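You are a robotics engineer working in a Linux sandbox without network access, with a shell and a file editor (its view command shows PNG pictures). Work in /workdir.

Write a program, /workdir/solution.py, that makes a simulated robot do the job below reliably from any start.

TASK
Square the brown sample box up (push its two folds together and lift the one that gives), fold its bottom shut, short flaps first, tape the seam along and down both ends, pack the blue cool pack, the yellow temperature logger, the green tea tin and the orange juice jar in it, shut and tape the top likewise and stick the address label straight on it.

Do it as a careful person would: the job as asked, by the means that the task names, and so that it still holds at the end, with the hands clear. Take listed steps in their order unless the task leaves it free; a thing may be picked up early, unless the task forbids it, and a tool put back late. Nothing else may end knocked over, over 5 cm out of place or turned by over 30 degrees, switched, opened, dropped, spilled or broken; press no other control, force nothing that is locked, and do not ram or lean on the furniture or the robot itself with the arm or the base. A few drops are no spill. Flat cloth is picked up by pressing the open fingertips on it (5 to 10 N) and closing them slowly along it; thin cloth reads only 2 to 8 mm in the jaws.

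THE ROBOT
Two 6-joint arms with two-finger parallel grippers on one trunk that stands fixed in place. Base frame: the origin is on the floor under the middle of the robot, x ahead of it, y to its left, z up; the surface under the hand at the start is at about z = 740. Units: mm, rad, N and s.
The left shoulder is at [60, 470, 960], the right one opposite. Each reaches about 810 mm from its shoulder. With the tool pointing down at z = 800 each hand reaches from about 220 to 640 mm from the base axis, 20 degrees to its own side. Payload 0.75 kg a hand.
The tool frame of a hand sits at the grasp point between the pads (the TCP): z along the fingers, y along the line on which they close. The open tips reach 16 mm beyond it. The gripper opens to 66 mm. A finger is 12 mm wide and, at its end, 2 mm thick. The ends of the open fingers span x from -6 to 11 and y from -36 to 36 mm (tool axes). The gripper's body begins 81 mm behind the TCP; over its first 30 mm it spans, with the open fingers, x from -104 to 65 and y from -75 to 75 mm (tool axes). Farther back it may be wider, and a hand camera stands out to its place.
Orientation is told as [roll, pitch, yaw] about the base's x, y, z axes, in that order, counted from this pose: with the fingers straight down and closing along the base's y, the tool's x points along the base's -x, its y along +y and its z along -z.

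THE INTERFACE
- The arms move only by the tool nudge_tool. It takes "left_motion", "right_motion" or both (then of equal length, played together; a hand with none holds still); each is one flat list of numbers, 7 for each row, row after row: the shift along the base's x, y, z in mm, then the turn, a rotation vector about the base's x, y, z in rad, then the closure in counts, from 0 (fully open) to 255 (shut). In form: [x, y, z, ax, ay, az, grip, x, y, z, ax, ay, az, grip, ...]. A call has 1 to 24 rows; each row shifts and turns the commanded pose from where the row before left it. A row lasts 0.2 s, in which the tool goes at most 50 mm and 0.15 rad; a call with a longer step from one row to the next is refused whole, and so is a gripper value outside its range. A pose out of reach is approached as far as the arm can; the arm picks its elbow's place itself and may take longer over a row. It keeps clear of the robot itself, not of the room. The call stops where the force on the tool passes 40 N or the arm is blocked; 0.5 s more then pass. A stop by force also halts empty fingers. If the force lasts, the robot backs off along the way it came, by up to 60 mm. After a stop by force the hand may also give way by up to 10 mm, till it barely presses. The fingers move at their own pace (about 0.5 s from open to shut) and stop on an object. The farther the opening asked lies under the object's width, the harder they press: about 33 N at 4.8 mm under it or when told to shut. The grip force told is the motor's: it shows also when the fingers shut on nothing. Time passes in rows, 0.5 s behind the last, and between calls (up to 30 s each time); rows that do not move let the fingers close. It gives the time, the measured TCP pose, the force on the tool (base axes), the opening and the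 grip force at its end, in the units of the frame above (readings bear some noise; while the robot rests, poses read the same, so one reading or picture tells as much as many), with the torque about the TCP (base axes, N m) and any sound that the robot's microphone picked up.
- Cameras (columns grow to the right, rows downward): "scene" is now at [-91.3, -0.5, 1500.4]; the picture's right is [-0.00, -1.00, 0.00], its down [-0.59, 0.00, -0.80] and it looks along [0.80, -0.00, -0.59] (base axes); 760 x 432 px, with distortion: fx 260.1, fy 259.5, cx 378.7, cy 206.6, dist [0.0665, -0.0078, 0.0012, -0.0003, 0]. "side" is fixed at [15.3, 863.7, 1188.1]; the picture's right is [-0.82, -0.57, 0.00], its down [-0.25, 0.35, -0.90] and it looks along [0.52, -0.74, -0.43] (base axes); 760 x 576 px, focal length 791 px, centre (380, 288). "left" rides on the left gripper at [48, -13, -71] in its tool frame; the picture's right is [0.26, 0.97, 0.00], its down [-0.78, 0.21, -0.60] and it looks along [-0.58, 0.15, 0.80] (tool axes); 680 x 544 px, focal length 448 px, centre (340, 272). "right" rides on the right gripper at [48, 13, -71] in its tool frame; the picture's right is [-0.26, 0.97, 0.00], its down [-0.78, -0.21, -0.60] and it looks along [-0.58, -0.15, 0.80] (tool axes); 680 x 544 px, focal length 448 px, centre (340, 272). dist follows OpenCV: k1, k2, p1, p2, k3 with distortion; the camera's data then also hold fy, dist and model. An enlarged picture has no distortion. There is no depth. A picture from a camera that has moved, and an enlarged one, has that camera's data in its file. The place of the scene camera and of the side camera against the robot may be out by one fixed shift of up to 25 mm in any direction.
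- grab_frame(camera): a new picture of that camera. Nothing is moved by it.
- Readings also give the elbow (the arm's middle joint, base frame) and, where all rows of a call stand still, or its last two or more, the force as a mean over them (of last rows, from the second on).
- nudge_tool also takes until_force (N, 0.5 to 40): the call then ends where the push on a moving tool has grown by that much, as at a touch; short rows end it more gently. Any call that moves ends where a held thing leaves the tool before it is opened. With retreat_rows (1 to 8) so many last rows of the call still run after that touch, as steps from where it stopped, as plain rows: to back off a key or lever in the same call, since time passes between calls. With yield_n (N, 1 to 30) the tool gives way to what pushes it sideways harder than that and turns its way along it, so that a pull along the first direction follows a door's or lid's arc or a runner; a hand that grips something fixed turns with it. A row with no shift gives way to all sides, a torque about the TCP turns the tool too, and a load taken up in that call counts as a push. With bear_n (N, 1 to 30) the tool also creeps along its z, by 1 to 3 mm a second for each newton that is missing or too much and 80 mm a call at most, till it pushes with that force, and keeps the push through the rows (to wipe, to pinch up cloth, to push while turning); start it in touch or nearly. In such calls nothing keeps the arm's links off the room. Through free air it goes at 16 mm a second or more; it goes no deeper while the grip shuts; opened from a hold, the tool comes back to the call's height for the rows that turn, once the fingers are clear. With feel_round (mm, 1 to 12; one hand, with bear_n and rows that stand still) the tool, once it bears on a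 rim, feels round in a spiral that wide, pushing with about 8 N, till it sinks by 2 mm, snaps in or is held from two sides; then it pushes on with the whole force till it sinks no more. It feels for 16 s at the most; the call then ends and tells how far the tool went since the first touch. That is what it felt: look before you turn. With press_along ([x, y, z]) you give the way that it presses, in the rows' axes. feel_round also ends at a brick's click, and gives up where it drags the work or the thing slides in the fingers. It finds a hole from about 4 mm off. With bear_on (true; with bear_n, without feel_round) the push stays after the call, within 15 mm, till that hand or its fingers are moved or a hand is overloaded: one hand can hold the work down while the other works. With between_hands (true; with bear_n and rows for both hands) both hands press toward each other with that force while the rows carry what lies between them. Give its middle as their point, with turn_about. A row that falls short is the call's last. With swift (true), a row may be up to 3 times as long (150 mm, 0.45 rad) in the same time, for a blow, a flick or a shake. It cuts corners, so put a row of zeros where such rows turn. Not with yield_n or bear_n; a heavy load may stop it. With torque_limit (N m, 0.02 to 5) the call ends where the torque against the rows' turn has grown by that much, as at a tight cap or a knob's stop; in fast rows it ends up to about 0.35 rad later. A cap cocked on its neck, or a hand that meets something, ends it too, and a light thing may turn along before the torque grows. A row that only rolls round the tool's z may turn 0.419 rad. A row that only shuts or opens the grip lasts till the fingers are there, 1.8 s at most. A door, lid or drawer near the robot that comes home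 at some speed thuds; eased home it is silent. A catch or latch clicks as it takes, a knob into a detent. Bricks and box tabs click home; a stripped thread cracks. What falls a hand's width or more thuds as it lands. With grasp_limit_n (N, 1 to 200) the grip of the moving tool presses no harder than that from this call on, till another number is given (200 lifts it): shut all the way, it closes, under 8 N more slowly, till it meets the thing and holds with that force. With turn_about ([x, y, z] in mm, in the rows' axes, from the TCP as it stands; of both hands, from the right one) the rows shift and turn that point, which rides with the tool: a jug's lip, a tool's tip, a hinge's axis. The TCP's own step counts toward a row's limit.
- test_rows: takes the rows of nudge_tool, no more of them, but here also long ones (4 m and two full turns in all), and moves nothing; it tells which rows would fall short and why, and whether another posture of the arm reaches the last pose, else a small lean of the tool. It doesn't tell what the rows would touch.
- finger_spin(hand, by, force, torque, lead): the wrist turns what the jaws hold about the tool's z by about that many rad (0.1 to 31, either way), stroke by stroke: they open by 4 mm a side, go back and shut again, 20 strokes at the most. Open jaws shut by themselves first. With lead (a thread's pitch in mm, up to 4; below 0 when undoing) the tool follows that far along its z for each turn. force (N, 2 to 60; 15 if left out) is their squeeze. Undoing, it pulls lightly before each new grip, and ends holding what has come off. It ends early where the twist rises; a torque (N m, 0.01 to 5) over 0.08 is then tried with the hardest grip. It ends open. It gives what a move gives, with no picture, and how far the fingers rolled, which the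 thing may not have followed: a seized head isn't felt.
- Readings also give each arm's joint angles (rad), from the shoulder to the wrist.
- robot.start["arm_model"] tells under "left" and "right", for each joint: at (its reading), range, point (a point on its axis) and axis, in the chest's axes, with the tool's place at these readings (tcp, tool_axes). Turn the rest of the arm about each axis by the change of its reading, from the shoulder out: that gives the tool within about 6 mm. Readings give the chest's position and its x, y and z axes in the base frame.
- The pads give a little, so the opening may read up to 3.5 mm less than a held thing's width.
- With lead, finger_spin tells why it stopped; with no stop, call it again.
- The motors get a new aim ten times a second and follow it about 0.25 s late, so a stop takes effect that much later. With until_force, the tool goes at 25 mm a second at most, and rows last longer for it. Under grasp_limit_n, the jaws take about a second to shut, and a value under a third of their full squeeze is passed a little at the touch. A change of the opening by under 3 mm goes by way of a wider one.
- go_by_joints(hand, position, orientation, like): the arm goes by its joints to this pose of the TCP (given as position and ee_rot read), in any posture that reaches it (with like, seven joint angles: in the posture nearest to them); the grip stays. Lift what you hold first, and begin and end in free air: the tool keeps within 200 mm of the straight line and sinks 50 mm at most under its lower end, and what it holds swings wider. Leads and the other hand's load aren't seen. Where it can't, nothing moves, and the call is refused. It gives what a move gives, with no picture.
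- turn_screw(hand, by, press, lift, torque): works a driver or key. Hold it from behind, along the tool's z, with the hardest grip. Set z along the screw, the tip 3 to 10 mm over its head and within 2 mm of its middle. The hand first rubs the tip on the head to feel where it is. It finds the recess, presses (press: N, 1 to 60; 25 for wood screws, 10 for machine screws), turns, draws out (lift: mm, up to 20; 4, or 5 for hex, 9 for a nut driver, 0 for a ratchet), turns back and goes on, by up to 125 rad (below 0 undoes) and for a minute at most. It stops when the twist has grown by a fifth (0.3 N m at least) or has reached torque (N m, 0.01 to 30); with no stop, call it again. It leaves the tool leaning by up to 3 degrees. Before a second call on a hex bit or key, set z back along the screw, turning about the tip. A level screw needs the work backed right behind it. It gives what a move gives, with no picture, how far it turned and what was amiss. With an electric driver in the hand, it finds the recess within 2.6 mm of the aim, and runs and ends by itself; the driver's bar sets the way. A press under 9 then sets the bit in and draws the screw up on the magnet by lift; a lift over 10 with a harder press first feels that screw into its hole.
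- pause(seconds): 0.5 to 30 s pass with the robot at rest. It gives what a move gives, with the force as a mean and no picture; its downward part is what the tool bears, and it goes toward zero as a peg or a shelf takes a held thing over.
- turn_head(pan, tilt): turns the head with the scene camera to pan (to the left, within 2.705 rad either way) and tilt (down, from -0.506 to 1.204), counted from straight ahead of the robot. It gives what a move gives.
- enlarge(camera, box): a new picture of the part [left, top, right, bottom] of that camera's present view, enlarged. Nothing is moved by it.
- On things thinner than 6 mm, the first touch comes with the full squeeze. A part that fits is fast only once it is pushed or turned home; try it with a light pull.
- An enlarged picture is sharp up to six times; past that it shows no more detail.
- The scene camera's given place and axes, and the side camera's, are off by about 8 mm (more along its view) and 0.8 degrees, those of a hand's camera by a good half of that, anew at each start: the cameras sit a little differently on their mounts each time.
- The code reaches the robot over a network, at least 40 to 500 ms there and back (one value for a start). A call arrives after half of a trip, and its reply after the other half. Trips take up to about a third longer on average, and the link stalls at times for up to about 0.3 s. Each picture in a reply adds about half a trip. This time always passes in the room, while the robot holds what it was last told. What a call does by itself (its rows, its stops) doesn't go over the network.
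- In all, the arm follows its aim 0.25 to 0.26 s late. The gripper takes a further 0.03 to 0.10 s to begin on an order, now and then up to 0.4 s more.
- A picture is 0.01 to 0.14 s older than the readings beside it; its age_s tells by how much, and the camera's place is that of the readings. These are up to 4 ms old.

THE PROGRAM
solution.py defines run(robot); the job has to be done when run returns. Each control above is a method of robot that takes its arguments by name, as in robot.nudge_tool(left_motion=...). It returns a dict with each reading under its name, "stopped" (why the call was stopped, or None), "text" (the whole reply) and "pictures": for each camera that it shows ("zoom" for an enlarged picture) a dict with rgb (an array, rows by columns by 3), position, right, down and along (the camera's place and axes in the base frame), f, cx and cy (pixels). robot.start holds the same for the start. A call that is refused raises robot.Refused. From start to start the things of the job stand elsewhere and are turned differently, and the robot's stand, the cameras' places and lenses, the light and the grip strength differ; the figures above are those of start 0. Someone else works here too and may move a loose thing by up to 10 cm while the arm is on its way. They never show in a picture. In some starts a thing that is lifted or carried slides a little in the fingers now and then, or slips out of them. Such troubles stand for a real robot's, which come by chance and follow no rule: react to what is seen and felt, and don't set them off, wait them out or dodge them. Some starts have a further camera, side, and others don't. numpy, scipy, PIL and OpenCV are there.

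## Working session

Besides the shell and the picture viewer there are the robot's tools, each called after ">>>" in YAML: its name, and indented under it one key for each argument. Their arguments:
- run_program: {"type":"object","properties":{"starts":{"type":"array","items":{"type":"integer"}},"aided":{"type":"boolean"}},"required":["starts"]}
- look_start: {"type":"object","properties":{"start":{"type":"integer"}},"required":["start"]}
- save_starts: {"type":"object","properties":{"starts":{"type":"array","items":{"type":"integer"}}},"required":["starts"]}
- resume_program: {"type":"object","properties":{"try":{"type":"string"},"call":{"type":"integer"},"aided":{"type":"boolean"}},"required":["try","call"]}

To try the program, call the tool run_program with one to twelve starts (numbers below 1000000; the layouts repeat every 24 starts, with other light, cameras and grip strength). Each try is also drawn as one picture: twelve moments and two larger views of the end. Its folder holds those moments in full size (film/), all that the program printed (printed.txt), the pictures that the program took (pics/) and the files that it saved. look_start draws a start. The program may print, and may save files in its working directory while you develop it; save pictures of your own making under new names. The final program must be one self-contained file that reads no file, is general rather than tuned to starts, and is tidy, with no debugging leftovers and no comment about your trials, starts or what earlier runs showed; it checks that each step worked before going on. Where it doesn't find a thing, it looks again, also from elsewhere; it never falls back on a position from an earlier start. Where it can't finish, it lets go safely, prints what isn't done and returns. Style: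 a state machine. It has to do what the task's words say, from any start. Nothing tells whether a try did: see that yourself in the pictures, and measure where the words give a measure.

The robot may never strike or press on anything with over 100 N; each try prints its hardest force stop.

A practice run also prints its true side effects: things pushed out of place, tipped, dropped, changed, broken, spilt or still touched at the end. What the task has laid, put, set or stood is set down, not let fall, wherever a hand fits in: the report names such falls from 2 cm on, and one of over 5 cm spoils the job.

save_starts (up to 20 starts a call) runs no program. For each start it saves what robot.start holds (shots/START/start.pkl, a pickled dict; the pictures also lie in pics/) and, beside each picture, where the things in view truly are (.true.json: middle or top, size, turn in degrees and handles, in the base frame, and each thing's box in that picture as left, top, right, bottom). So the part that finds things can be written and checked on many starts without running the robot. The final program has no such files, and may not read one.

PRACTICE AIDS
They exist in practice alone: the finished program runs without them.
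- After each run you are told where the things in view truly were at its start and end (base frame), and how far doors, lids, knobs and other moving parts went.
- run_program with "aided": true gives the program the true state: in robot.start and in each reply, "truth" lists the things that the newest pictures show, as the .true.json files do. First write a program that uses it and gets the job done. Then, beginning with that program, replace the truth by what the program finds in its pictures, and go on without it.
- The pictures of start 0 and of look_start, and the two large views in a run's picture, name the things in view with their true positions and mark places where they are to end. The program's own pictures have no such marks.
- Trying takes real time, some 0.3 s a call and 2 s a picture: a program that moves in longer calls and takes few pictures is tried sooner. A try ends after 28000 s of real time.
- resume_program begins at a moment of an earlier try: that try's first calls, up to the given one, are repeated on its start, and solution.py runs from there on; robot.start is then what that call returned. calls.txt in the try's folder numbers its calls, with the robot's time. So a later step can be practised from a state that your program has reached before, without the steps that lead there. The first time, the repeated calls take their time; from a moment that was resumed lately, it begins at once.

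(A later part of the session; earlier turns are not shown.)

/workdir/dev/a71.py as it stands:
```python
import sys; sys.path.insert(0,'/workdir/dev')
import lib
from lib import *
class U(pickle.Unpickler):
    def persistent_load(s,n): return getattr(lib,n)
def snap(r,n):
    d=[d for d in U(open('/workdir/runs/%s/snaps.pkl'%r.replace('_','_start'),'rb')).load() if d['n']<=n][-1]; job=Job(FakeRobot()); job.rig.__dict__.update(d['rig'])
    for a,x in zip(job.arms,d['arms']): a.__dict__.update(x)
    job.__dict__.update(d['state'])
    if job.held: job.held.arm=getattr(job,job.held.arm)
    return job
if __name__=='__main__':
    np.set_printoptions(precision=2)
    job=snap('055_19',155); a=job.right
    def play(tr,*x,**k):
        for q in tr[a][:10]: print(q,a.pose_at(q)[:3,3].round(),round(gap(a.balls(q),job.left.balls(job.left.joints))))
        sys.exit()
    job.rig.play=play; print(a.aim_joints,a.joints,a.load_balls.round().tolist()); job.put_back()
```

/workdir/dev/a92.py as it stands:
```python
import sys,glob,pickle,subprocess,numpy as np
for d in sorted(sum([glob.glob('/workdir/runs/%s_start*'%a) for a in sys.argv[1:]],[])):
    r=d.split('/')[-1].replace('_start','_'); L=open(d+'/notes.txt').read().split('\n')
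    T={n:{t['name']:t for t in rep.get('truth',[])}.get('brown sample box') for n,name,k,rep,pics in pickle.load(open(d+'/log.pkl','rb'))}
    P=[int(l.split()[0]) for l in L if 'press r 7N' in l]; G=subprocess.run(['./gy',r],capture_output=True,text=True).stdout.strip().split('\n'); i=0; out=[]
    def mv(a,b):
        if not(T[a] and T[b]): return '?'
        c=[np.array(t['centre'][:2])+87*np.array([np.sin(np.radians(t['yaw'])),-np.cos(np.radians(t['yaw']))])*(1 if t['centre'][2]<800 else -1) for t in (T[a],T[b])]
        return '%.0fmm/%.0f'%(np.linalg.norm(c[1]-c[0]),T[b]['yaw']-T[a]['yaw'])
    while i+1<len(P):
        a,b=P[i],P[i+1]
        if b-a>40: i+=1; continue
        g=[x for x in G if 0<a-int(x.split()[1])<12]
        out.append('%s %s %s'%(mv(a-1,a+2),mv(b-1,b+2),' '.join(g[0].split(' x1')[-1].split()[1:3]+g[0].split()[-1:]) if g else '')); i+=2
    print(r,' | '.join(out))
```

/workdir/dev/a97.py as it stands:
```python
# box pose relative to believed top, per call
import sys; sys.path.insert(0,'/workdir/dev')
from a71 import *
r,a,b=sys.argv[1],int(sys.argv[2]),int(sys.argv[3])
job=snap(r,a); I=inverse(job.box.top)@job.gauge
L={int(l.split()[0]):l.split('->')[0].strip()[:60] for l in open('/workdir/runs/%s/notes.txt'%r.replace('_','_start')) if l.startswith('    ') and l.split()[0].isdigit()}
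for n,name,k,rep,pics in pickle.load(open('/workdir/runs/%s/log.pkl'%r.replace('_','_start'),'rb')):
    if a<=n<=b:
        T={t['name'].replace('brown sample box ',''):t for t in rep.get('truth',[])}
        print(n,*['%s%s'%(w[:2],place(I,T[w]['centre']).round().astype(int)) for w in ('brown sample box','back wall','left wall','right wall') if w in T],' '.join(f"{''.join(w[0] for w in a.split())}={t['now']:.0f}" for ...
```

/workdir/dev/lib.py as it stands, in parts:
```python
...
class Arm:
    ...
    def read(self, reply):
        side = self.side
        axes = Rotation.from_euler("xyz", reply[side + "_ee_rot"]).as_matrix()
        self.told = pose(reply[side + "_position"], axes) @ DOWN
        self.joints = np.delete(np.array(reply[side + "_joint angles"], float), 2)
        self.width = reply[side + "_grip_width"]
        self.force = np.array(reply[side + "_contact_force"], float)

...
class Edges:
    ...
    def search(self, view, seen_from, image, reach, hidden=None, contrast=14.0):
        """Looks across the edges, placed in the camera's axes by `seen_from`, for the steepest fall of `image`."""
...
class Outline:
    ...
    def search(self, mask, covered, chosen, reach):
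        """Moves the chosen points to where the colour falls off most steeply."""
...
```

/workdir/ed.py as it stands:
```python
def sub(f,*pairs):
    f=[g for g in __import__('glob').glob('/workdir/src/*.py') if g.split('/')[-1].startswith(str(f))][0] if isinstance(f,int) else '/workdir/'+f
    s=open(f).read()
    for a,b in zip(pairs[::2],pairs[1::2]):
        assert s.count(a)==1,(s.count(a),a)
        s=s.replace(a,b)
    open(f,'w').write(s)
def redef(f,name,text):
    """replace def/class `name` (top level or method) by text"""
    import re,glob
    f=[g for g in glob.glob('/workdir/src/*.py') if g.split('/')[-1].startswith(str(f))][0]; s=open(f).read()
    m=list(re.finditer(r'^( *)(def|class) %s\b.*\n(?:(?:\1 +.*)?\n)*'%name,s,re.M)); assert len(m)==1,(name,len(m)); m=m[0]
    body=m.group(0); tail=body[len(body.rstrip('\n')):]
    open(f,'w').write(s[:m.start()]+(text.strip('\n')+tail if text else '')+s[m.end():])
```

```bash
cd /workdir && cat > dev/a102.py <<'E'
import sys,re,subprocess,glob,numpy as np
rows=[]
for run in sys.argv[1:]:
  for d in sorted(glob.glob('/workdir/runs/%s_start*'%run)):
    r=d.split('/')[-1].replace('_start','_'); L=open(d+'/notes.txt').read().split('\n')
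    gp={int(l.split()[0]):l for l in subprocess.run(['./gp',r,'0','9999'],capture_output=True,text=True).stdout.strip().split('\n') if l}
    def y(n):
        if n not in gp: return (np.nan,)*3
        m=re.search(r'pitch (\S+).*read \[(.*?)\] true \[(.*?)\] w (\S+)',gp[n]); return float(m[1]),float(m[2].split()[1]),float(m[3].split()[1])
    cur=None
    for l in L:
        if 'held tape gun' in l: held=[float(x) for x in l.split('[')[1].split(']')[0].split()]; n0=int(l.split()[0]); toff=[float(x) for x in l.split('[')[2].split(']')[0].split()] if 'true off' in l else [np.nan]*3
        if l.startswith('== tape'): cur=[]; st=l.split()[2][0]
        if cur is not None and ' roll [' in l:
            a=[float(x) for x in l.split('[')[1].split(']')[0].split()]
            if a[1:]==[28,105] or a[0] in(-70,-15,95): cur.append(y(int(l.split()[0])))
            if a[0]==95:
                print(r,st,'swivel %4.1f true %3.0f zoff %4.1f |'%(held[4],y(n0)[0],toff[2]),' | '.join('p%3.0f %3.0f/%3.0f'%c for c in cur)); cur=None
E
python3 dev/a102.py 073 080
```

```text
080_135 b swivel 15.9 true nan zoff  6.0 | p-16   5/  8 | p-15   4/ 10 | p-15   5/ 12 | p-14  -2/  6
080_135 t swivel  6.2 true nan zoff  4.5 | p -7   7/  9 | p -6   3/  8 | p -6   4/  8 | p -5  -4/  4
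080_137 b swivel -4.0 true nan zoff  4.2 | p  1   4/  1 | p  2   4/  4 | p  2   3/  3 | p  3  -4/ -3
080_137 t swivel  9.9 true nan zoff  5.0 | p-11   5/  9 | p-10   3/  8 | p -9   2/ 11 | p -9  -5/  2
080_144 b swivel  9.6 true nan zoff  3.3 | p-10   4/  6 | p -7   5/ 18 | p -6   4/ 19 | p -5  -1/ 19
080_144 b swivel  9.3 true nan zoff  3.4 | p -9   4/  8 | p -6   4/ 18 | p -6   5/ 18 | p -4  -1/ 17
080_144 b swivel  8.3 true nan zoff  2.8 | p -8   3/ 10 | p -6   3/ 15 | p -6   2/ 17 | p -5  -2/ 16
080_144 t swivel  8.3 true nan zoff  2.1 | p -8   5/  8 | p -7   3/ 12 | p -6   2/ 12 | p -6  -1/ 12
080_145 b swivel  4.4 true nan zoff  1.3 | p -5   5/  4 | p -3   4/  9 | p -4   5/  8 | p -3  -2/  2
080_145 t swivel  4.1 true nan zoff  2.3 | p -6   6/  4 | p -4   2/  4 | p -4   3/  4 | p -3  -5/  1
080_146 b swivel  4.5 true nan zoff  4.5 | p -5   5/  6 | p -4   5/ 10 | p -3   5/ 11 | p -3  -2/  3
080_146 t swivel  7.0 true nan zoff  4.7 | p-17   6/ 11 | p-15   4/ 13 | p-15   2/ 11 | p-14  -1/  8
080_147 b swivel  6.2 true nan zoff  0.6 | p -8   6/  4 | p -5   5/ 10 | p -6   6/ 10 | p -5   0/  8
080_147 t swivel  5.1 true nan zoff  0.9 | p -7   5/  1 | p -5   2/  3 | p -5   2/  4 | p -4  -2/  5
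080_148 b swivel  5.9 true nan zoff -0.1 | p -7   6/  4 | p -5   5/  9 | p -5   7/ 11 | p -5  -1/  6
080_148 t swivel  5.6 true nan zoff -0.3 | p -7   4/  2 | p -5   3/  7 | p -5   2/  8 | p -4  -3/  5
080_149 b swivel  2.4 true nan zoff -0.6 | p -4   5/ -0 | p -2   5/  7 | p -2   6/  8 | p -2  -2/  5
080_149 t swivel  0.9 true nan zoff -0.8 | p -3   3/ -0 | p -1   2/  6 | p -1   3/  7 | p  0  -4/  5
080_150 b swivel  6.7 true nan zoff  0.5 | p -6   5/  7 | p -5   4/ 11 | p -6   5/ 11 | p -5  -1/  6
080_150 t swivel  8.7 true nan zoff  0.4 | p -9   6/  6 | p -7   2/ 10 | p -8   3/  9 | p -7  -2/  8
080_151 b swivel  3.8 true nan zoff -0.5 | p -7   4/ -3 | p -6   4/  1 | p -5   3/  2 | p -5  -2/ -0
080_151 b swivel  3.8 true nan zoff -0.7 | p -6   6/  1 | p -4   3/  4 | p -4   3/  6 | p -3  -3/  2
080_151 t swivel  2.7 true nan zoff -0.8 | p -4   6/  2 | p -2   2/  7 | p -2   3/  7 | p -2  -3/  4
080_153 b swivel  3.3 true nan zoff  3.2 | p -6   5/  4 | p -3   5/ 12 | p -4   5/ 10 | p -3  -2/  7
080_153 t swivel  4.8 true nan zoff  4.2 | p -6   5/  8 | p -3   3/ 12 | p -3   3/ 15 | p -2  -1/ 13
080_154 b swivel  8.8 true nan zoff  4.3 | p -9   3/  7 | p -8   3/  9 | p -7   5/ 14 | p -6  -2/ 10
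080_154 t swivel  7.0 true nan zoff  4.7 | p -8   6/  8 | p -6   1/ 10 | p -5   3/ 13 | p -4  -1/ 12
```

```bash
cd /workdir; ./gp 073_128 160 170 2>&1 | tail -3; ls runs | cut -c1-3 | sort -u | tail -22 | tr '\n' ' '; ls -d src_* fallback*; grep -n "aside, veer" src_*/55* fallback_072.py | cut -c1-150
```

```text
168 grip [ 5. 30.] pitch -5 yaw 1 tilt 96 read [-141.    4.  -40.] true [-143.    3.  -44.] w 21.6 rip
169 grip [ 5. 30.] pitch -6 yaw 7 tilt 95 read [-136.    5.   -8.] true [-144.   -1.  -29.] w 22.8 rip
170 grip [ 6. 30.] pitch -6 yaw 7 tilt 94 read [-136.    6.    8.] true [-144.   -0.  -13.] w 22.8 rip
059 060 061 062 063 064 065 066 067 068 069 070 071 072 073 074 075 076 077 078 079 080 fallback_072.py
src_073
src_080
src_073/55_paths.py:103:    aside, veer = np.interp(slope, (66, 80), (0, 6)), turn(Y, np.interp(slope, (30, 60, 100, 125), (9, 0, 0, 9)))
src_080/55_paths.py:92:def beside_seam(top, along, aside, veer):
src_080/55_paths.py:104:    aside, veer = np.interp(slope, (66, 80), (0, 6)), turn(Y, np.interp(slope, (30, 60, 100, 125), (9, lean, lean, 9)))
fallback_072.py:1303:    aside, veer = np.interp(slope, (66, 80), (0, 6)), turn(Y, np.interp(slope, (30, 60, 100, 125), (9, 0, 0, 9)))
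```

```bash
cd /workdir && ls -d runs/0[567]* | cut -c6-8 | uniq -c | awk '$1>2{printf "%s(%s) ",$2,$1}'; echo; sed -i 's/a\[0\] in(-70,-15,95)/a[0] in(-70,-15,95) or a[0]==128 and len(cur)==3/; s/if a\[0\]==95:/if len(cur)==4:/' dev/a102.py; python3 dev/a102.py $(ls -d runs/0[567]* | cut -c6-8 | uniq -c | awk '$1>2 && $2>55{printf "%s ",$2}') 2>&1 | awk '{print $1,$2,$4,$8,substr($0,index($0,"|"))}' | tr -s ' ' | paste - - | cut -c1-230
```

```text
050(8) 051(7) 055(7) 056(8) 065(12) 066(12) 073(12) 
056_10 b 5.8 3.1 | p -7 6/ 6 | p -5 6/ 12 | p -4 2/ 9 | p -5 4/ 10	056_10 t 6.3 4.2 | p -7 6/ 8 | p -5 5/ 11 | p -5 6/ 12 | p -5 6/ 12
056_11 b 9.3 2.3 | p-11 3/ -1 | p -8 3/ 8 | p -8 5/ 11 | p -6 -3/ 8	056_12 b 3.8 0.5 | p -5 5/ 4 | p -4 4/ 7 | p -4 6/ 10 | p -3 -1/ 5
056_12 t 4.1 0.7 | p -5 4/ 4 | p -3 4/ 11 | p -3 4/ 11 | p -3 6/ 14	056_13 b 3.8 0.9 | p -5 6/ 3 | p -3 3/ 6 | p -3 4/ 6 | p -3 5/ 9
056_13 t 2.0 1.2 | p -3 4/ 3 | p -1 2/ 6 | p -1 4/ 8 | p -0 1/ 8	056_14 b 4.3 3.4 | p -5 6/ 6 | p -3 5/ 12 | p -3 7/ 12 | p -3 6/ 13
056_14 t 4.1 3.8 | p -5 7/ 8 | p -3 5/ 12 | p -3 6/ 14 | p -1 -0/ 12	056_19 b 4.0 1.9 | p -6 5/ 3 | p -4 4/ 8 | p -3 4/ 10 | p -3 2/ 7
056_19 t 0.7 1.9 | p -2 6/ 6 | p 0 4/ 9 | p 0 2/ 9 | p 2 -3/ 6	056_2 b 4.1 3.2 | p -6 5/ 2 | p -5 5/ 5 | p -4 3/ 5 | p -2 3/ 9
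056_2 t 6.7 4.6 | p -8 3/ 2 | p -6 4/ 9 | p -6 2/ 7 | p -5 4/ 9	056_3 b 2.6 1.0 | p -4 5/ 4 | p -3 5/ 7 | p -3 5/ 7 | p -2 3/ 6
056_3 t 5.2 2.0 | p -6 5/ 6 | p -3 1/ 10 | p -3 1/ 11 | p -4 2/ 9	065_11 b 6.0 1.4 | p -9 5/ -1 | p -8 3/ 2 | p -8 2/ 0 | p -6 -3/ 3
065_11 t 2.5 1.2 | p -4 8/ 6 | p -1 3/ 10 | p -2 2/ 8 | p -1 -0/ 9	065_12 b 3.9 0.5 | p -5 6/ 7 | p -3 4/ 10 | p -3 6/ 12 | p -3 4/ 13
065_12 t 4.4 0.7 | p -7 4/ 0 | p -4 2/ 6 | p -4 2/ 7 | p -4 3/ 10	065_14 b 4.5 2.8 | p -5 5/ 6 | p -4 3/ 8 | p -3 5/ 12 | p -3 0/ 8
065_14 t 5.4 3.6 | p -6 5/ 6 | p -4 3/ 10 | p -4 3/ 10 | p -4 2/ 9	065_15 b 11.7 -1.4 | p-13 4/ -0 | p-13 4/ 3 | p-12 5/ 6 | p-11 3/ 9
065_15 t -2.3 -1.3 | p -1 6/ -3 | p 1 4/ 1 | p 1 3/ 3 | p 3 4/ 8	065_16 b 5.9 -2.0 | p -7 3/ 0 | p -5 4/ 6 | p -6 4/ 6 | p -5 3/ 7
065_16 t 4.3 -1.4 | p -6 4/ -0 | p -4 2/ 3 | p -4 3/ 5 | p -3 5/ 12	065_17 b 3.3 -2.3 | p -6 4/ -1 | p -4 4/ 4 | p -4 2/ 3 | p -3 -2/ 5
065_17 t 4.7 -1.1 | p -6 6/ 3 | p -3 2/ 11 | p -2 1/ 11 | p -3 -1/ 11	065_18 b 5.0 -1.9 | p -6 6/ 2 | p -4 5/ 6 | p -5 5/ 6 | p -4 4/ 6
065_18 t 6.6 0.4 | p -7 6/ 5 | p -5 3/ 8 | p -6 4/ 8 | p -5 5/ 12	065_20 b 5.0 2.2 | p -6 4/ 5 | p -4 5/ 13 | p -4 5/ 13 | p -4 -2/ 5
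065_20 t 5.5 2.1 | p -6 3/ 4 | p -4 3/ 10 | p -4 5/ 13 | p -4 3/ 10	065_21 b 3.5 0.1 | p -5 6/ 5 | p -4 4/ 6 | p -3 5/ 9 | p -3 3/ 10
065_22 b 5.1 2.6 | p -7 4/ 2 | p -5 4/ 6 | p -5 3/ 7 | p -4 2/ 7	065_22 t 5.7 3.2 | p -7 4/ 3 | p -5 4/ 9 | p -5 4/ 9 | p -4 6/ 13
065_23 b 4.7 1.5 | p -6 3/ 1 | p -4 3/ 6 | p -5 5/ 5 | p -4 2/ 6	065_23 b 4.3 1.1 | p -6 5/ 3 | p -4 6/ 9 | p -5 6/ 6 | p -5 5/ 6
065_23 t 4.2 1.6 | p -6 4/ 1 | p -4 3/ 6 | p -4 4/ 7 | p -3 5/ 13	065_23 t 5.8 2.0 | p -7 5/ 4 | p -5 5/ 10 | p -5 6/ 11 | p -4 6/ 14
065_8 b 3.8 -0.6 | p -5 4/ 2 | p -4 3/ 5 | p -4 5/ 4 | p -3 2/ 5	065_8 t 5.0 0.4 | p -6 6/ 4 | p -4 6/ 10 | p -4 6/ 10 | p -4 7/ 12
066_100 b 3.9 -1.3 | p -6 3/ -2 | p -5 5/ 3 | p -5 4/ 4 | p -5 -0/ -0	066_100 t 3.6 -1.3 | p -6 6/ -2 | p -5 7/ 2 | p -5 6/ 2 | p -6 7/ 3
066_101 b 0.3 0.5 | p -2 5/ 2 | p -1 3/ 5 | p -1 5/ 8 | p -1 2/ 6	066_101 t 2.3 0.3 | p -4 5/ 1 | p -2 4/ 6 | p -3 4/ 6 | p -3 5/ 7
066_102 b 3.8 -1.3 | p -6 5/ -2 | p -7 4/ -3 | p -6 4/ 0 | p -6 3/ 1	066_102 t 3.5 -0.9 | p -6 4/ -1 | p -4 3/ 4 | p -4 3/ 3 | p -4 3/ 6
066_103 b 3.9 -1.4 | p -6 3/ -1 | p -4 2/ 2 | p -4 3/ 3 | p -3 -4/ 2	066_103 b 4.5 -1.4 | p -6 6/ 1 | p -5 3/ 0 | p -5 4/ 1 | p -3 -3/ 2
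066_103 b 3.6 -1.2 | p -5 6/ 3 | p -4 3/ 4 | p -4 4/ 4 | p -2 -3/ 3	066_103 t 4.0 -1.3 | p -6 6/ 0 | p -3 2/ 6 | p -3 4/ 7 | p -3 5/ 9
066_105 b 3.8 3.1 | p -5 4/ 2 | p -4 4/ 7 | p -3 5/ 9 | p -4 2/ 5	066_105 t 2.5 5.0 | p -3 4/ 5 | p -1 3/ 10 | p -2 2/ 9 | p -0 4/ 13
066_106 b 5.7 3.0 | p -7 6/ 6 | p -5 5/ 11 | p -5 7/ 13 | p -5 3/ 7	066_106 t 5.0 3.3 | p -5 3/ 6 | p -4 3/ 9 | p -3 5/ 12 | p -3 2/ 10
066_109 b 1.8 0.5 | p -3 5/ 2 | p -2 4/ 6 | p -2 3/ 4 | p -1 4/ 8	066_109 t 3.6 0.7 | p -6 5/ -1 | p -3 -1/ 1 | p -3 1/ 3 | p -1 -4/ 5
066_117 b 3.1 -0.9 | p -5 3/ -3 | p -3 3/ 4 | p -4 4/ 3 | p -3 2/ 6	066_96 b 6.4 2.3 | p -8 2/ -1 | p -5 3/ 10 | p -5 3/ 11 | p -4 -4/ 8
066_97 b 3.8 2.7 | p -7 3/ -3 | p -5 4/ 3 | p -5 4/ 4 | p -5 -0/ -1	066_97 t 4.6 3.2 | p -7 6/ 2 | p -5 4/ 7 | p -5 2/ 2 | p -5 6/ 6
066_98 b 4.5 3.1 | p -6 5/ 5 | p -4 6/ 9 | p -4 5/ 8 | p -4 2/ 4	066_98 t 5.6 2.5 | p -7 7/ 6 | p -6 5/ 8 | p -5 3/ 9 | p -4 2/ 9
066_99 b 4.8 0.6 | p -6 6/ 4 | p -4 5/ 6 | p -4 5/ 8 | p -4 4/ 7	066_99 t 4.7 1.0 | p -6 5/ 1 | p -3 3/ 8 | p -4 5/ 7 | p -3 4/ 9
073_128 b 4.3 0.6 | p -6 5/ 0 | p -5 6/ 5 | p -4 7/ 9 | p -3 3/ 7	073_128 t 3.1 0.9 | p -5 6/ 3 | p -3 3/ 6 | p -3 5/ 8 | p -1 4/ 11
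073_131 b 4.3 -0.2 | p -8 5/ -4 | p -6 3/ 1 | p -6 3/ -1 | p -4 -3/ 1	073_131 t 1.7 0.0 | p -4 5/ -1 | p -2 2/ 1 | p -2 2/ 1 | p -1 1/ 7
073_132 b 3.1 -0.5 | p -4 5/ 3 | p -4 5/ 4 | p -3 6/ 8 | p -3 4/ 6	073_132 t 7.0 1.3 | p -8 6/ 4 | p -6 2/ 5 | p -6 5/ 10 | p -6 7/ 13
073_134 b 2.4 3.8 | p -6 4/ 0 | p -4 4/ 4 | p -4 5/ 5 | p -3 3/ 2	073_134 t 5.0 4.5 | p -7 6/ 3 | p -5 2/ 5 | p -5 5/ 8 | p -4 4/ 8
073_136 b 4.0 -2.7 | p -6 5/ -2 | p -5 5/ 1 | p -5 7/ 4 | p -4 4/ 5	073_136 t 5.4 -2.5 | p -7 5/ -3 | p -5 2/ 3 | p -5 3/ 5 | p -4 2/ 7
073_137 b 4.7 4.4 | p -7 2/ 0 | p -6 3/ 4 | p -5 4/ 6 | p -5 -4/ -4	073_137 b 4.6 4.4 | p -7 4/ 2 | p -6 4/ 4 | p -6 4/ 4 | p -6 -5/ -7
073_137 b 5.8 4.2 | p -7 5/ 7 | p -6 4/ 8 | p -7 5/ 7 | p -5 -5/ 1	073_137 b 4.7 4.2 | p -6 6/ 7 | p -6 5/ 6 | p -6 6/ 6 | p -5 -4/ -1
073_137 b 3.3 3.4 | p -5 8/ 7 | p -4 6/ 9 | p -4 6/ 8 | p -3 -2/ 1	073_137 t 8.1 5.7 | p -8 4/ 9 | p -6 4/ 14 | p -5 3/ 14 | p -6 -2/ 5
073_138 b 4.0 -1.6 | p -6 4/ -1 | p -4 4/ 2 | p -4 5/ 5 | p -4 4/ 4	073_138 t 5.1 -1.4 | p -7 6/ -1 | p -5 5/ 6 | p -5 5/ 6 | p -4 5/ 9
073_139 b 2.4 1.5 | p -4 5/ 4 | p -2 7/ 10 | p -3 5/ 7 | p -2 4/ 7	073_139 t 2.6 2.4 | p -4 4/ 3 | p -1 4/ 11 | p -1 4/ 11 | p -1 4/ 9
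073_140 b 5.0 1.5 | p -6 4/ 2 | p -5 4/ 8 | p -5 3/ 6 | p -4 1/ 7	073_142 b 5.5 2.7 | p -7 5/ 3 | p -5 3/ 7 | p -5 3/ 8 | p -4 -3/ 5
073_142 t 5.8 4.3 | p -7 3/ 4 | p -4 -1/ 9 | p -4 -0/ 9 | p -3 -3/ 8	073_143 b 3.6 1.4 | p -6 4/ 0 | p -4 5/ 5 | p -5 6/ 4 | p -3 3/ 5
073_143 t 3.6 2.7 | p -5 5/ 3 | p -3 5/ 10 | p -3 4/ 9 | p -3 5/ 8	
```

```bash
cd /workdir && python3 - <<'E'
import re
s=open('dev/a102.py').read()
s=s.replace("    for l in L:\n","    for i,l in enumerate(L):\n").replace("for c in cur))","for c in cur),next((''.join('#' if int(v)>1 else '.' for v in x.split('[')[1][:-1].split()) for x in L[i:i+70] if x.startswith('  M') and ('strip' in x or 'tape' in x) and '[' in x and len(x.split('[')[1].split())>8),''))")
open('dev/a102.py','w').write(s)
E
python3 dev/a102.py 050 051 052 053 054 055 2>&1 | awk '{print $1,$2,substr($0,index($0,"|"))}' | sed 's/p *-*[0-9]* //g' | tr -s ' ' | paste - - | cut -c1-230; cat gy | cut -c1-200
```

```text
055_14 b | -1/-13 | -2/ -9 | -3/-10 | 2/ 7 ......######	055_14 b | -2/-17 | -2/-11 | -3/-12 | 2/ -5 ......######
055_19 b | -1/-11 | -0/ -5 | -1/ -6 | -2/ -7 ............	055_19 b | -0/ -8 | -1/ -1 | -1/ -1 | 0/ 3 .###########
055_2 b | -2/-20 | -3/-19 | -3/-19 | 0/-18 ............	055_2 b | -0/ -9 | -3/ 3 | -5/ 3 | -3/ -2 ############
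055_2 t | -1/ -7 | -3/ -0 | -4/ -3 | 3/ 4 ............	055_3 b | -1/-17 | -2/-14 | -0/-12 | 3/-12 ............
055_3 b | -1/-14 | -2/-11 | 0/ -9 | -2/ -6 ....########	055_6 b | -1/ -9 | -2/ -5 | -1/ -4 | 2/ 5 ############
055_6 b | -1/-11 | -3/ -7 | -2/ -7 | 2/ 5 ############	055_6 t | -2/ -4 | -3/ 1 | -3/ 2 | 2/ 7 ############
055_7 b | -1/-10 | -5/ -9 | -7/ -8 | 0/ 2 ############	055_7 t | -2/ -7 | -3/ -1 | -2/ 0 | 2/ 6 ############
055_9 b | -2/-11 | -2/ -6 | -4/-10 | -1/ -5 .####...####	055_9 b | -0/ -3 | -1/ 1 | -2/ 0 | 1/ 2 ############
055_9 t | -2/ -8 | -6/ -7 | -5/ -7 | -2/ -0 ############	
#!/usr/bin/env python3
# gy run_start... : per tape pass, true roller y / roll at start wall, top, end wall (vs TRUE box), then check result
import sys,pickle,glob,re
sys.path.insert(0,'/workdir/dev')
import lib
from lib import *
class U(pickle.Unpickler):
    def persistent_load(s,n): return getattr(lib,n)
c0,h0=ROLL+(-36.8,-10,-1),ROLL+(-130.6,-26.6,-1)
for r in [r for a in sys.argv[1:] for r in sorted(glob.glob('/workdir/runs/'+(a.replace('_','_start') if '_' in a else a+'_*')))]:
    S={d['n']:d for d in U(open(r+'/snaps.pkl','rb')).load()}; out=[]; last=0; notes=open(r+'/notes.txt').read()
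    for n,name,k,rep,pics in pickle.load(open(r+'/log.pkl','rb')):
        if n not in S or S[n]['state'].get('state')!='tape' or not S[n]['state']['held']: continue
        d=S[n]; T={t['name']:t for t in rep.get('truth',[])}
        if 'red tape gun' not in T: continue
        t=T['red tape gun']; a=Arm.__new__(Arm); a.__dict__.update(d['arms'][1]); g=d['state']['gauge']; top=d['state']['box'].top
        if n>last+8: out.append([n,'']); y0=0
        last=n
        if np.linalg.norm(a.push)<4.5: continue
        if 'brown sample box inside' in T: x=T['brown sample box inside']; y0=place(inverse(top)@g,x.get('centre') or x['top'])[1]
        G=a.now@inverse(GUN_GRIP); c,h=place(inverse(G)@g,[t['centre'],t['handles'][0]]); v,v0=c-h,c0-h0
        F=inverse(top)@G@pose(h)@turn(Y,-np.degrees(np.arctan2(v[2],v[0])))@turn(Z,heading(v)-heading(v0))@pose(-h0); p=place(F,ROLLER); wall=abs(a.push[2])<1
        s=' %s%.0f:y%.0f/%.0f'%('w' if wall else 'x',p[2] if wall else p[0],p[1]-y0,np.degrees(np.arcsin(F[0 if wall else 2,2])))+'*'*str(rep.get('heard')).count('rip')
        if not out[-1][1].endswith(s) and (wall or abs(p[0]-xl)>12): out[-1][1]+=s
        xl=p[0]
    for n,s in out:
        m=[x for x in re.findall(r'M (\d+) (?:strip|tape) \[(.*)\]',notes) if n<int(x[0])<n+60]
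        print(r.split('/')[-1].replace('start',''),n,s,'=>',' '.join(''.join('#' if int(v)>1 else '.' for v in x[1].split()) for x in (m[-1:]*(len(m)>2)+m[:2])))
```

```bash
cd /workdir && python3 - <<'E'
from ed import *
sub(55,'np.interp(slope, (66, 80), (0, 6))','np.interp(slope, (66, 105), (0, 6))')
E
python3 dev/a92.py 080 | cut -c1-220; awk '$1>=183 && $1<=196 || $2>=183 && $2<=196' runs/080_start151/notes.txt | cut -c1-170; ./gp 080_151 186 195
```

```text
080_135 1mm/0 1mm/0 w-22:y10/-4* w-47:y18/-4* ### | 0mm/0 1mm/0 w-18:y1/-7* w-56:y9/-7** ###
080_137 0mm/0 0mm/0 w-22:y-13/-11* w-42:y-7/-11* ### | 0mm/0 0mm/0 w-19:y2/-8* w-48:y10/-8* =>
080_144 1mm/0 1mm/0 w-17:y19/-3* w-47:y25/-3 #.. | 0mm/0 1mm/1 w-23:y18/-4* w-48:y23/-3 ##. | 0mm/0 0mm/0 w-25:y6/-5* w-54:y11/-6* ### | 0mm/0 0mm/0 w-27:y4/-7* w-60:y15/-6* ###
080_145 0mm/0 1mm/0 w-22:y-3/-9 w-47:y4/-9* ### | 0mm/0 0mm/0 w-22:y4/-7* w-57:y8/-7** ###
080_146 1mm/0 1mm/0 w-25:y-0/-7* w-51:y4/-7* ### | 0mm/0 0mm/0 w-27:y4/-7* w-62:y15/-6** ###
080_147 0mm/0 9mm/5 w-18:y-7/-8* w-56:y0/-8* ### | 0mm/0 1mm/-1 w-35:y-3/-10* w-71:y-0/-11** ###
080_148 0mm/0 2mm/0 w-21:y7/-7 w-47:y13/-6* ### | 0mm/0 0mm/0 w-19:y8/-8 w-55:y12/-8** ###
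080_149 0mm/0 0mm/0 w-22:y-4/-9 w-49:y3/-8* => | 0mm/0 1mm/0 w-34:y5/-8* w-66:y9/-9** ###
080_150 0mm/0 1mm/1 w-18:y0/-7* w-45:y6/-7* ### | 0mm/0 2mm/0 w-26:y7/-7* w-62:y14/-8** ###
080_151 0mm/0 16mm/7 w-18:y-9/-11 w-49:y-10/-11 #.. | 0mm/0 2mm/1 w-12:y-6/-11* w-56:y-2/-14* ### | 0mm/0 0mm/0 w-29:y4/-9* w-67:y10/-9** =>
080_153 0mm/0 0mm/0 w-22:y3/-9 w-46:y8/-9* ### | 0mm/0 1mm/0 w-28:y10/-7* w-62:y16/-7* ###
080_154 0mm/0 2mm/1 w-23:y3/-8* w-51:y10/-8* ### | 0mm/0 0mm/0 w-25:y3/-8* w-60:y10/-8** ###
  ! 183 ['heard: rip, rip, rip']
    183 roll [95 12 66] (0, -5) -> [91.9 -1.6 11.6] w 21.8 q4 -0.66
    185 press l 12N off [ 1.8 -0.6 -2. ] F [-8.  10.6 21.5]
  ! 186 ['heard: rip']
    186 roll [128.  12.  66.] (0, -5) -> [126.3  -3.1  10.9] w 22.1 q4 -0.71
  ! 188 ['heard: rip']
    188 roll [140.7  12.   -4. ]  -> [140.4  -4.   -0. ] w 22.1 q4 -0.78
    189 roll [140.7  -4.   -4. ]  -> [141.5  -3.1  -8.6] w 22.1 q4 -0.79
    190 roll [140.7 -11.3  -4. ]  -> [142.8  -2.7 -11.4] w 22.1 q4 -0.79
    191 roll [140.7 -15.9  -4. ]  -> [143.3  -1.3 -16.9] w 22.1 q4 -0.79
  ! 192 ['heard: rip']
    192 roll [134.7 -15.9  -4. ]  -> [143.   -0.9 -19.5] w 22.1 q4 -0.79
    193 press r 7N off [-3.2  2.9 -4.2] F [-9.9 10.5 -7. ] l 14N off [ 1.9 -3.5 -2.3] F [-4.7  7.2 23.8]
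    194 roll [130.7 -45.9   6. ] (-7, 0) -> [130.7   4.8 -50.6] w 22.1 q4 -0.80
    195 roll [132.7 -45.9  58. ] (-4, 0) -> [123.5   0.  -46.8] w 23.0 q4 -0.81
  ! 196 ['heard: snap']
    196 roll [150 100  75]  -> [145.1   6.1  92.3] w 23.1 q4 -0.59
186 grip [ 3. 28.] pitch -5 yaw 0 tilt 91 read [126.  -3.  11.] true [122.  -1.  14.] w 22.1 rip
188 grip [ 0. 27.] pitch -6 yaw 0 tilt 76 read [140.  -4.  -0.] true [138.  -5.   4.] w 22.1 rip
189 grip [ 0. 26.] pitch -6 yaw -0 tilt 76 read [142.  -3.  -9.] true [140.  -6.  -5.] w 22.1 
190 grip [ 0. 26.] pitch -6 yaw 0 tilt 76 read [143.  -3. -11.] true [141.  -5.  -8.] w 22.1 
191 grip [-0. 26.] pitch -5 yaw 0 tilt 76 read [143.  -1. -17.] true [141.  -2. -12.] w 22.1 
192 grip [ 0. 26.] pitch -6 yaw 0 tilt 75 read [143.  -1. -19.] true [141.  -2. -15.] w 22.1 rip
193 grip [ 1. 26.] pitch -6 yaw -0 tilt 75 read [139.  -2. -20.] true [138.  -2. -18.] w 22.1 
194 grip [ 1. 27.] pitch -6 yaw -1 tilt 77 read [131.   5. -51.] true [130.   3. -49.] w 22.1 
195 grip [ 2. 28.] pitch -5 yaw -7 tilt 91 read [124.   0. -47.] true [141.   0. -52.] w 23.0 
```

```bash
cd /workdir && python3 dev/a97.py 080_151 184 196 | cut -c1-200; ./lg 080_151 190 195 | cut -c1-230; grep -n "press r 7N" runs/080_start147/notes.txt | head -2| cut -c1-150;  python3 dev/a97.py 080_147 183 191 | cut -c1-200
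```

```text
184 br[ -2  87 -54] ba[  3 -87 -54] le[123   0 -54] bw=89 ftf=1 lw=91 |  FL [2.6, -1.9, 3.0]
185 br[ -2  88 -54] ba[  2 -86 -54] le[122   1 -54] bw=89 ftf=2 lw=91 | 185 press l 12N off [ 1.8 -0.6 -2. ] F [-8.  10.6 21.5] FL [-8.0, 10.6, 21.5]
186 br[ -2  90 -54] ba[  2 -85 -54] le[122   2 -54] btf=-1 bw=89 ftf=3 lw=91 | 186 roll [128.  12.  66.] (0, -5) FL [-8.5, 9.9, 21.2]
187 br[ -2  90 -54] ba[  2 -84 -54] le[122   2 -54] btf=-2 bw=89 ftf=3 lw=91 |  FL [-8.0, 9.4, 22.8]
188 br[ -2  90 -54] ba[  2 -84 -54] le[121   3 -53] btf=-2 bw=89 ftf=3 lw=91 | 188 roll [140.7  12.   -4. ] FL [-7.5, 8.4, 22.6]
189 br[ -2  90 -54] ba[  2 -83 -54] le[121   3 -54] btf=-2 bw=89 ftf=3 lw=91 | 189 roll [140.7  -4.   -4. ] FL [-8.9, 10.0, 20.1]
190 br[ -2  90 -54] ba[  2 -84 -54] le[121   3 -54] btf=-2 bw=89 ftf=3 lw=91 | 190 roll [140.7 -11.3  -4. ] FL [-8.8, 11.0, 19.9]
191 br[ -2  90 -54] ba[  2 -84 -54] le[121   3 -53] btf=-2 bw=89 ftf=3 lw=91 | 191 roll [140.7 -15.9  -4. ] FL [-7.6, 9.4, 20.0]
192 br[ -2  90 -53] ba[  2 -84 -53] le[121   3 -53] btf=-2 bw=89 ftf=3 lw=91 | 192 roll [134.7 -15.9  -4. ] FL [-6.6, 6.4, 19.3]
193 br[ -9  93 -54] ba[  2 -81 -54] le[118  11 -53] btf=-1 bw=89 ftf=2 lw=91 | 193 press r 7N off [-3.2  2.9 -4.2] F [-9.9 10.5 -7. ] l 14N FL [-4.7, 7.2, 23.8]
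194 br[-25  99 -54] ba[  1 -73 -54] le[108  28 -54] btf=1 bw=89 ftf=1 lw=91 | 194 roll [130.7 -45.9   6. ] (-7, 0) FL [-4.6, 5.7, 24.1]
195 br[-25  99 -54] ba[  1 -73 -54] le[108  28 -54] btf=1 bw=89 ftf=1 lw=91 | 195 roll [132.7 -45.9  58. ] (-4, 0) FL [-5.2, 4.9, 24.7]
196 br[-25  99 -54] ba[  1 -73 -54] le[108  28 -54] btf=1 bw=89 ftf=1 lw=91 | 196 roll [150 100  75] FL [-3.9, 4.0, 24.3]
190 400 l tip [406.2 -47.5 931.5] off [ 0.7 -2.5 -2.3] r[-0.1 -0.2 -0.5] F[-8.8 11.  19.9] w66 q4 0.90 | r tip [ 95.1 150.8 947.4] off [-1.3  1.3  1.9] r[ 0.4  0.3 -0. ] F[-1.   1.4 -0.4] w22 q4 -0.79
191 401 l tip [406.3 -47.6 931.5] off [ 0.8 -2.6 -2.3] r[-0.1 -0.2 -0.5] F[-7.6  9.4 20. ] w66 q4 0.90 | r tip [ 92.8 148.8 940.7] off [-2.9  0.2 -0.4] r[0.  0.2 0.5] F[-1.3  2.2 -0.8] w22 q4 -0.79
192 402 l tip [406.4 -47.5 931.6] off [ 0.9 -2.5 -2.2] r[-0.1 -0.2 -0.5] F[-6.6  6.4 19.3] w66 q4 0.90 | r tip [ 92.2 147.7 937.6] off [-8.2  2.8 -3.5] r[-0.4  0.3  0.8] F[-5.7 11.2 -7.4] w22 q4 -0.79
193 404 l tip [407.4 -48.6 931.5] off [ 1.9 -3.5 -2.3] r[-0.4 -0.2 -0. ] F[-4.7  7.2 23.8] w66 q4 0.89 | r tip [ 96.5 146.7 937.2] off [-3.9  1.9 -3.9] r[-0.4  0.4  0.5] F[-9.9 10.5 -7. ] w22 q4 -0.79
194 405 l tip [406.6 -49.6 931.7] off [ 1.1 -4.5 -2.1] r[-0.4 -0.2 -0.3] F[-4.6  5.7 24.1] w66 q4 0.89 | r tip [109.2 139.5 933.5] off [ 0.1  1.3 -7.9] r[-0.9 -0.3  0.1] F[-9.4 13.3 -7.1] w22 q4 -0.80
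195 408 l tip [406.7 -49.9 931.7] off [ 1.2 -4.8 -2.1] r[-0.4 -0.2 -0.4] F[-5.2  4.9 24.7] w66 q4 0.89 | r tip [ 207.1   87.  1048.2] off [ 1.7 -0.7 -3.8] r[-1.8 -1.7  0.8] F[-2.6  9.4 -4. ] w23 q4 -0.81
52:    165 press r 7N off [2.  1.  0.2] F [12.  -1.9 -6.6]
76:    187 press r 7N off [ 0.5  2.3 -5.2] F [-7.5 11.9 -7. ] l 14N off [ 1.3 -5.  -1.9] F [-5.9  6.2 23.1]
183 br[ -2  90 -54] ba[ -3 -84 -54] le[120   4 -53] btf=-1 bw=91 ftf=2 lw=89 | 183 roll [140.7  12.   -4. ] FL [-8.6, 8.2, 24.9]
184 br[ -2  90 -54] ba[ -3 -83 -54] le[120   4 -53] btf=-1 bw=91 ftf=2 lw=89 | 184 roll [140.7  -3.8  -4. ] FL [-8.1, 7.3, 23.7]
185 br[ -2  90 -54] ba[ -3 -83 -54] le[120   4 -53] btf=-1 bw=91 ftf=2 lw=89 | 185 roll [140.7 -12.6  -4. ] FL [-7.2, 8.1, 23.7]
186 br[ -2  90 -53] ba[ -3 -83 -54] le[120   4 -53] btf=-1 bw=91 ftf=2 lw=89 | 186 roll [134.7 -12.6  -4. ] FL [-6.9, 6.5, 23.6]
187 br[-10  94 -54] ba[ -3 -79 -54] le[115  14 -54] bw=91 ftf=1 lw=89 | 187 press r 7N off [ 0.5  2.3 -5.2] F [-7.5 11.9 -7. ] l 14N FL [-5.9, 6.2, 23.1]
188 br[-15  97 -54] ba[ -3 -77 -54] le[112  20 -54] bw=91 ftf=1 lw=89 | 188 roll [130.7 -42.6   6. ] (-7, 0) FL [-5.9, 5.6, 24.3]
189 br[-15  97 -54] ba[ -3 -77 -54] le[112  20 -54] bw=91 ftf=1 lw=89 | 189 roll [132.7 -42.6  58. ] (-4, 0) FL [-6.0, 4.6, 24.6]
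190 br[-15  97 -54] ba[ -3 -77 -54] le[112  20 -54] bw=91 ftf=1 lw=89 | 190 roll [150 100  75] FL [-3.5, 2.9, 25.6]
191 br[ -8  87 -54] ba[  7 -86 -54] le[121  12 -54] btf=2 bw=91 lw=89 |  FL [0.2, -1.2, -3.6]
```

```bash
cd /workdir && python3 - <<'E'
import glob,re,numpy as np
for d in sorted(glob.glob('runs/080_start*'))+['runs/073_start137','runs/073_start131','runs/073_start142']:
    L=open(d+'/notes.txt').read().split('\n'); o=[]
    for i,l in enumerate(L):
        if 'press r 7N' in l and ' l 14N' in l:
            p=[x for x in L[i-3:i] if ' roll ' in x][-1]; q=[x for x in L[i+1:i+4] if ' roll ' in x][0]
            F=[np.array(x.split(),float) for x in re.findall(r'F \[(.*?)\]',l)]
            n=int(l.split()[0]); rip=''.join('*' if any(x.startswith('  ! %d '%k) and 'rip' in x for x in L) else '-' for k in (n-1,n,n+1))
            o.append('x %.0f>%.0f w%s F%2.0f L%.0f %s'%(float(p.split('-> [')[1].split()[0]),float(q.split('-> [')[1].split()[0]),p.split(' w ')[1][:4],np.hypot(*F[0][:2]),np.linalg.norm(F[1]),rip))
    print(d[-3:],' | '.join(o))
E
```

```text
135 x 136>126 w23.0 F14 L26 -** | x 138>130 w21.5 F12 L32 -**
137 x 134>129 w23.9 F12 L25 -** | x 135>130 w23.0 F12 L28 -**
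144 x 136>126 w24.3 F13 L27 -*- | x 134>125 w24.6 F 7 L26 -*- | x 136>126 w24.5 F13 L27 -** | x 137>120 w22.5 F 9 L33 -**
145 x 136>129 w24.0 F13 L25 --* | x 138>123 w21.6 F 9 L28 -**
146 x 137>129 w24.7 F 8 L25 -** | x 142>126 w21.9 F10 L30 -**
147 x 141>128 w21.9 F14 L25 -** | x 140>120 w21.7 F10 L33 -**
148 x 136>129 w23.7 F13 L25 --* | x 139>126 w21.8 F12 L28 *-*
149 x 136>127 w24.4 F13 L26 --* | x 140>123 w22.2 F 9 L29 -**
150 x 134>128 w24.3 F12 L26 -** | x 138>125 w22.0 F11 L32 -**
151 x 143>131 w22.1 F14 L25 *-- | x 141>133 w21.7 F14 L26 -** | x 139>123 w22.1 F12 L33 -**
153 x 135>129 w24.1 F14 L27 --* | x 137>125 w22.0 F11 L33 -**
154 x 135>128 w25.0 F12 L26 -** | x 138>121 w22.3 F11 L29 -**
137 x 143>130 w21.8 F11 L25 *-- | x 140>134 w21.7 F11 L26 -*- | x 140>133 w21.8 F13 L26 --- | x 140>125 w21.6 F 9 L26 -*- | x 136>128 w24.3 F 9 L26 -** | x 143>130 w21.7 F15 L27 -**
131 x 140>133 w21.7 F14 L26 -** | x 140>123 w22.0 F11 L28 -**
142 x 142>128 w21.8 F14 L25 -** | x 142>123 w22.0 F13 L28 -**
```

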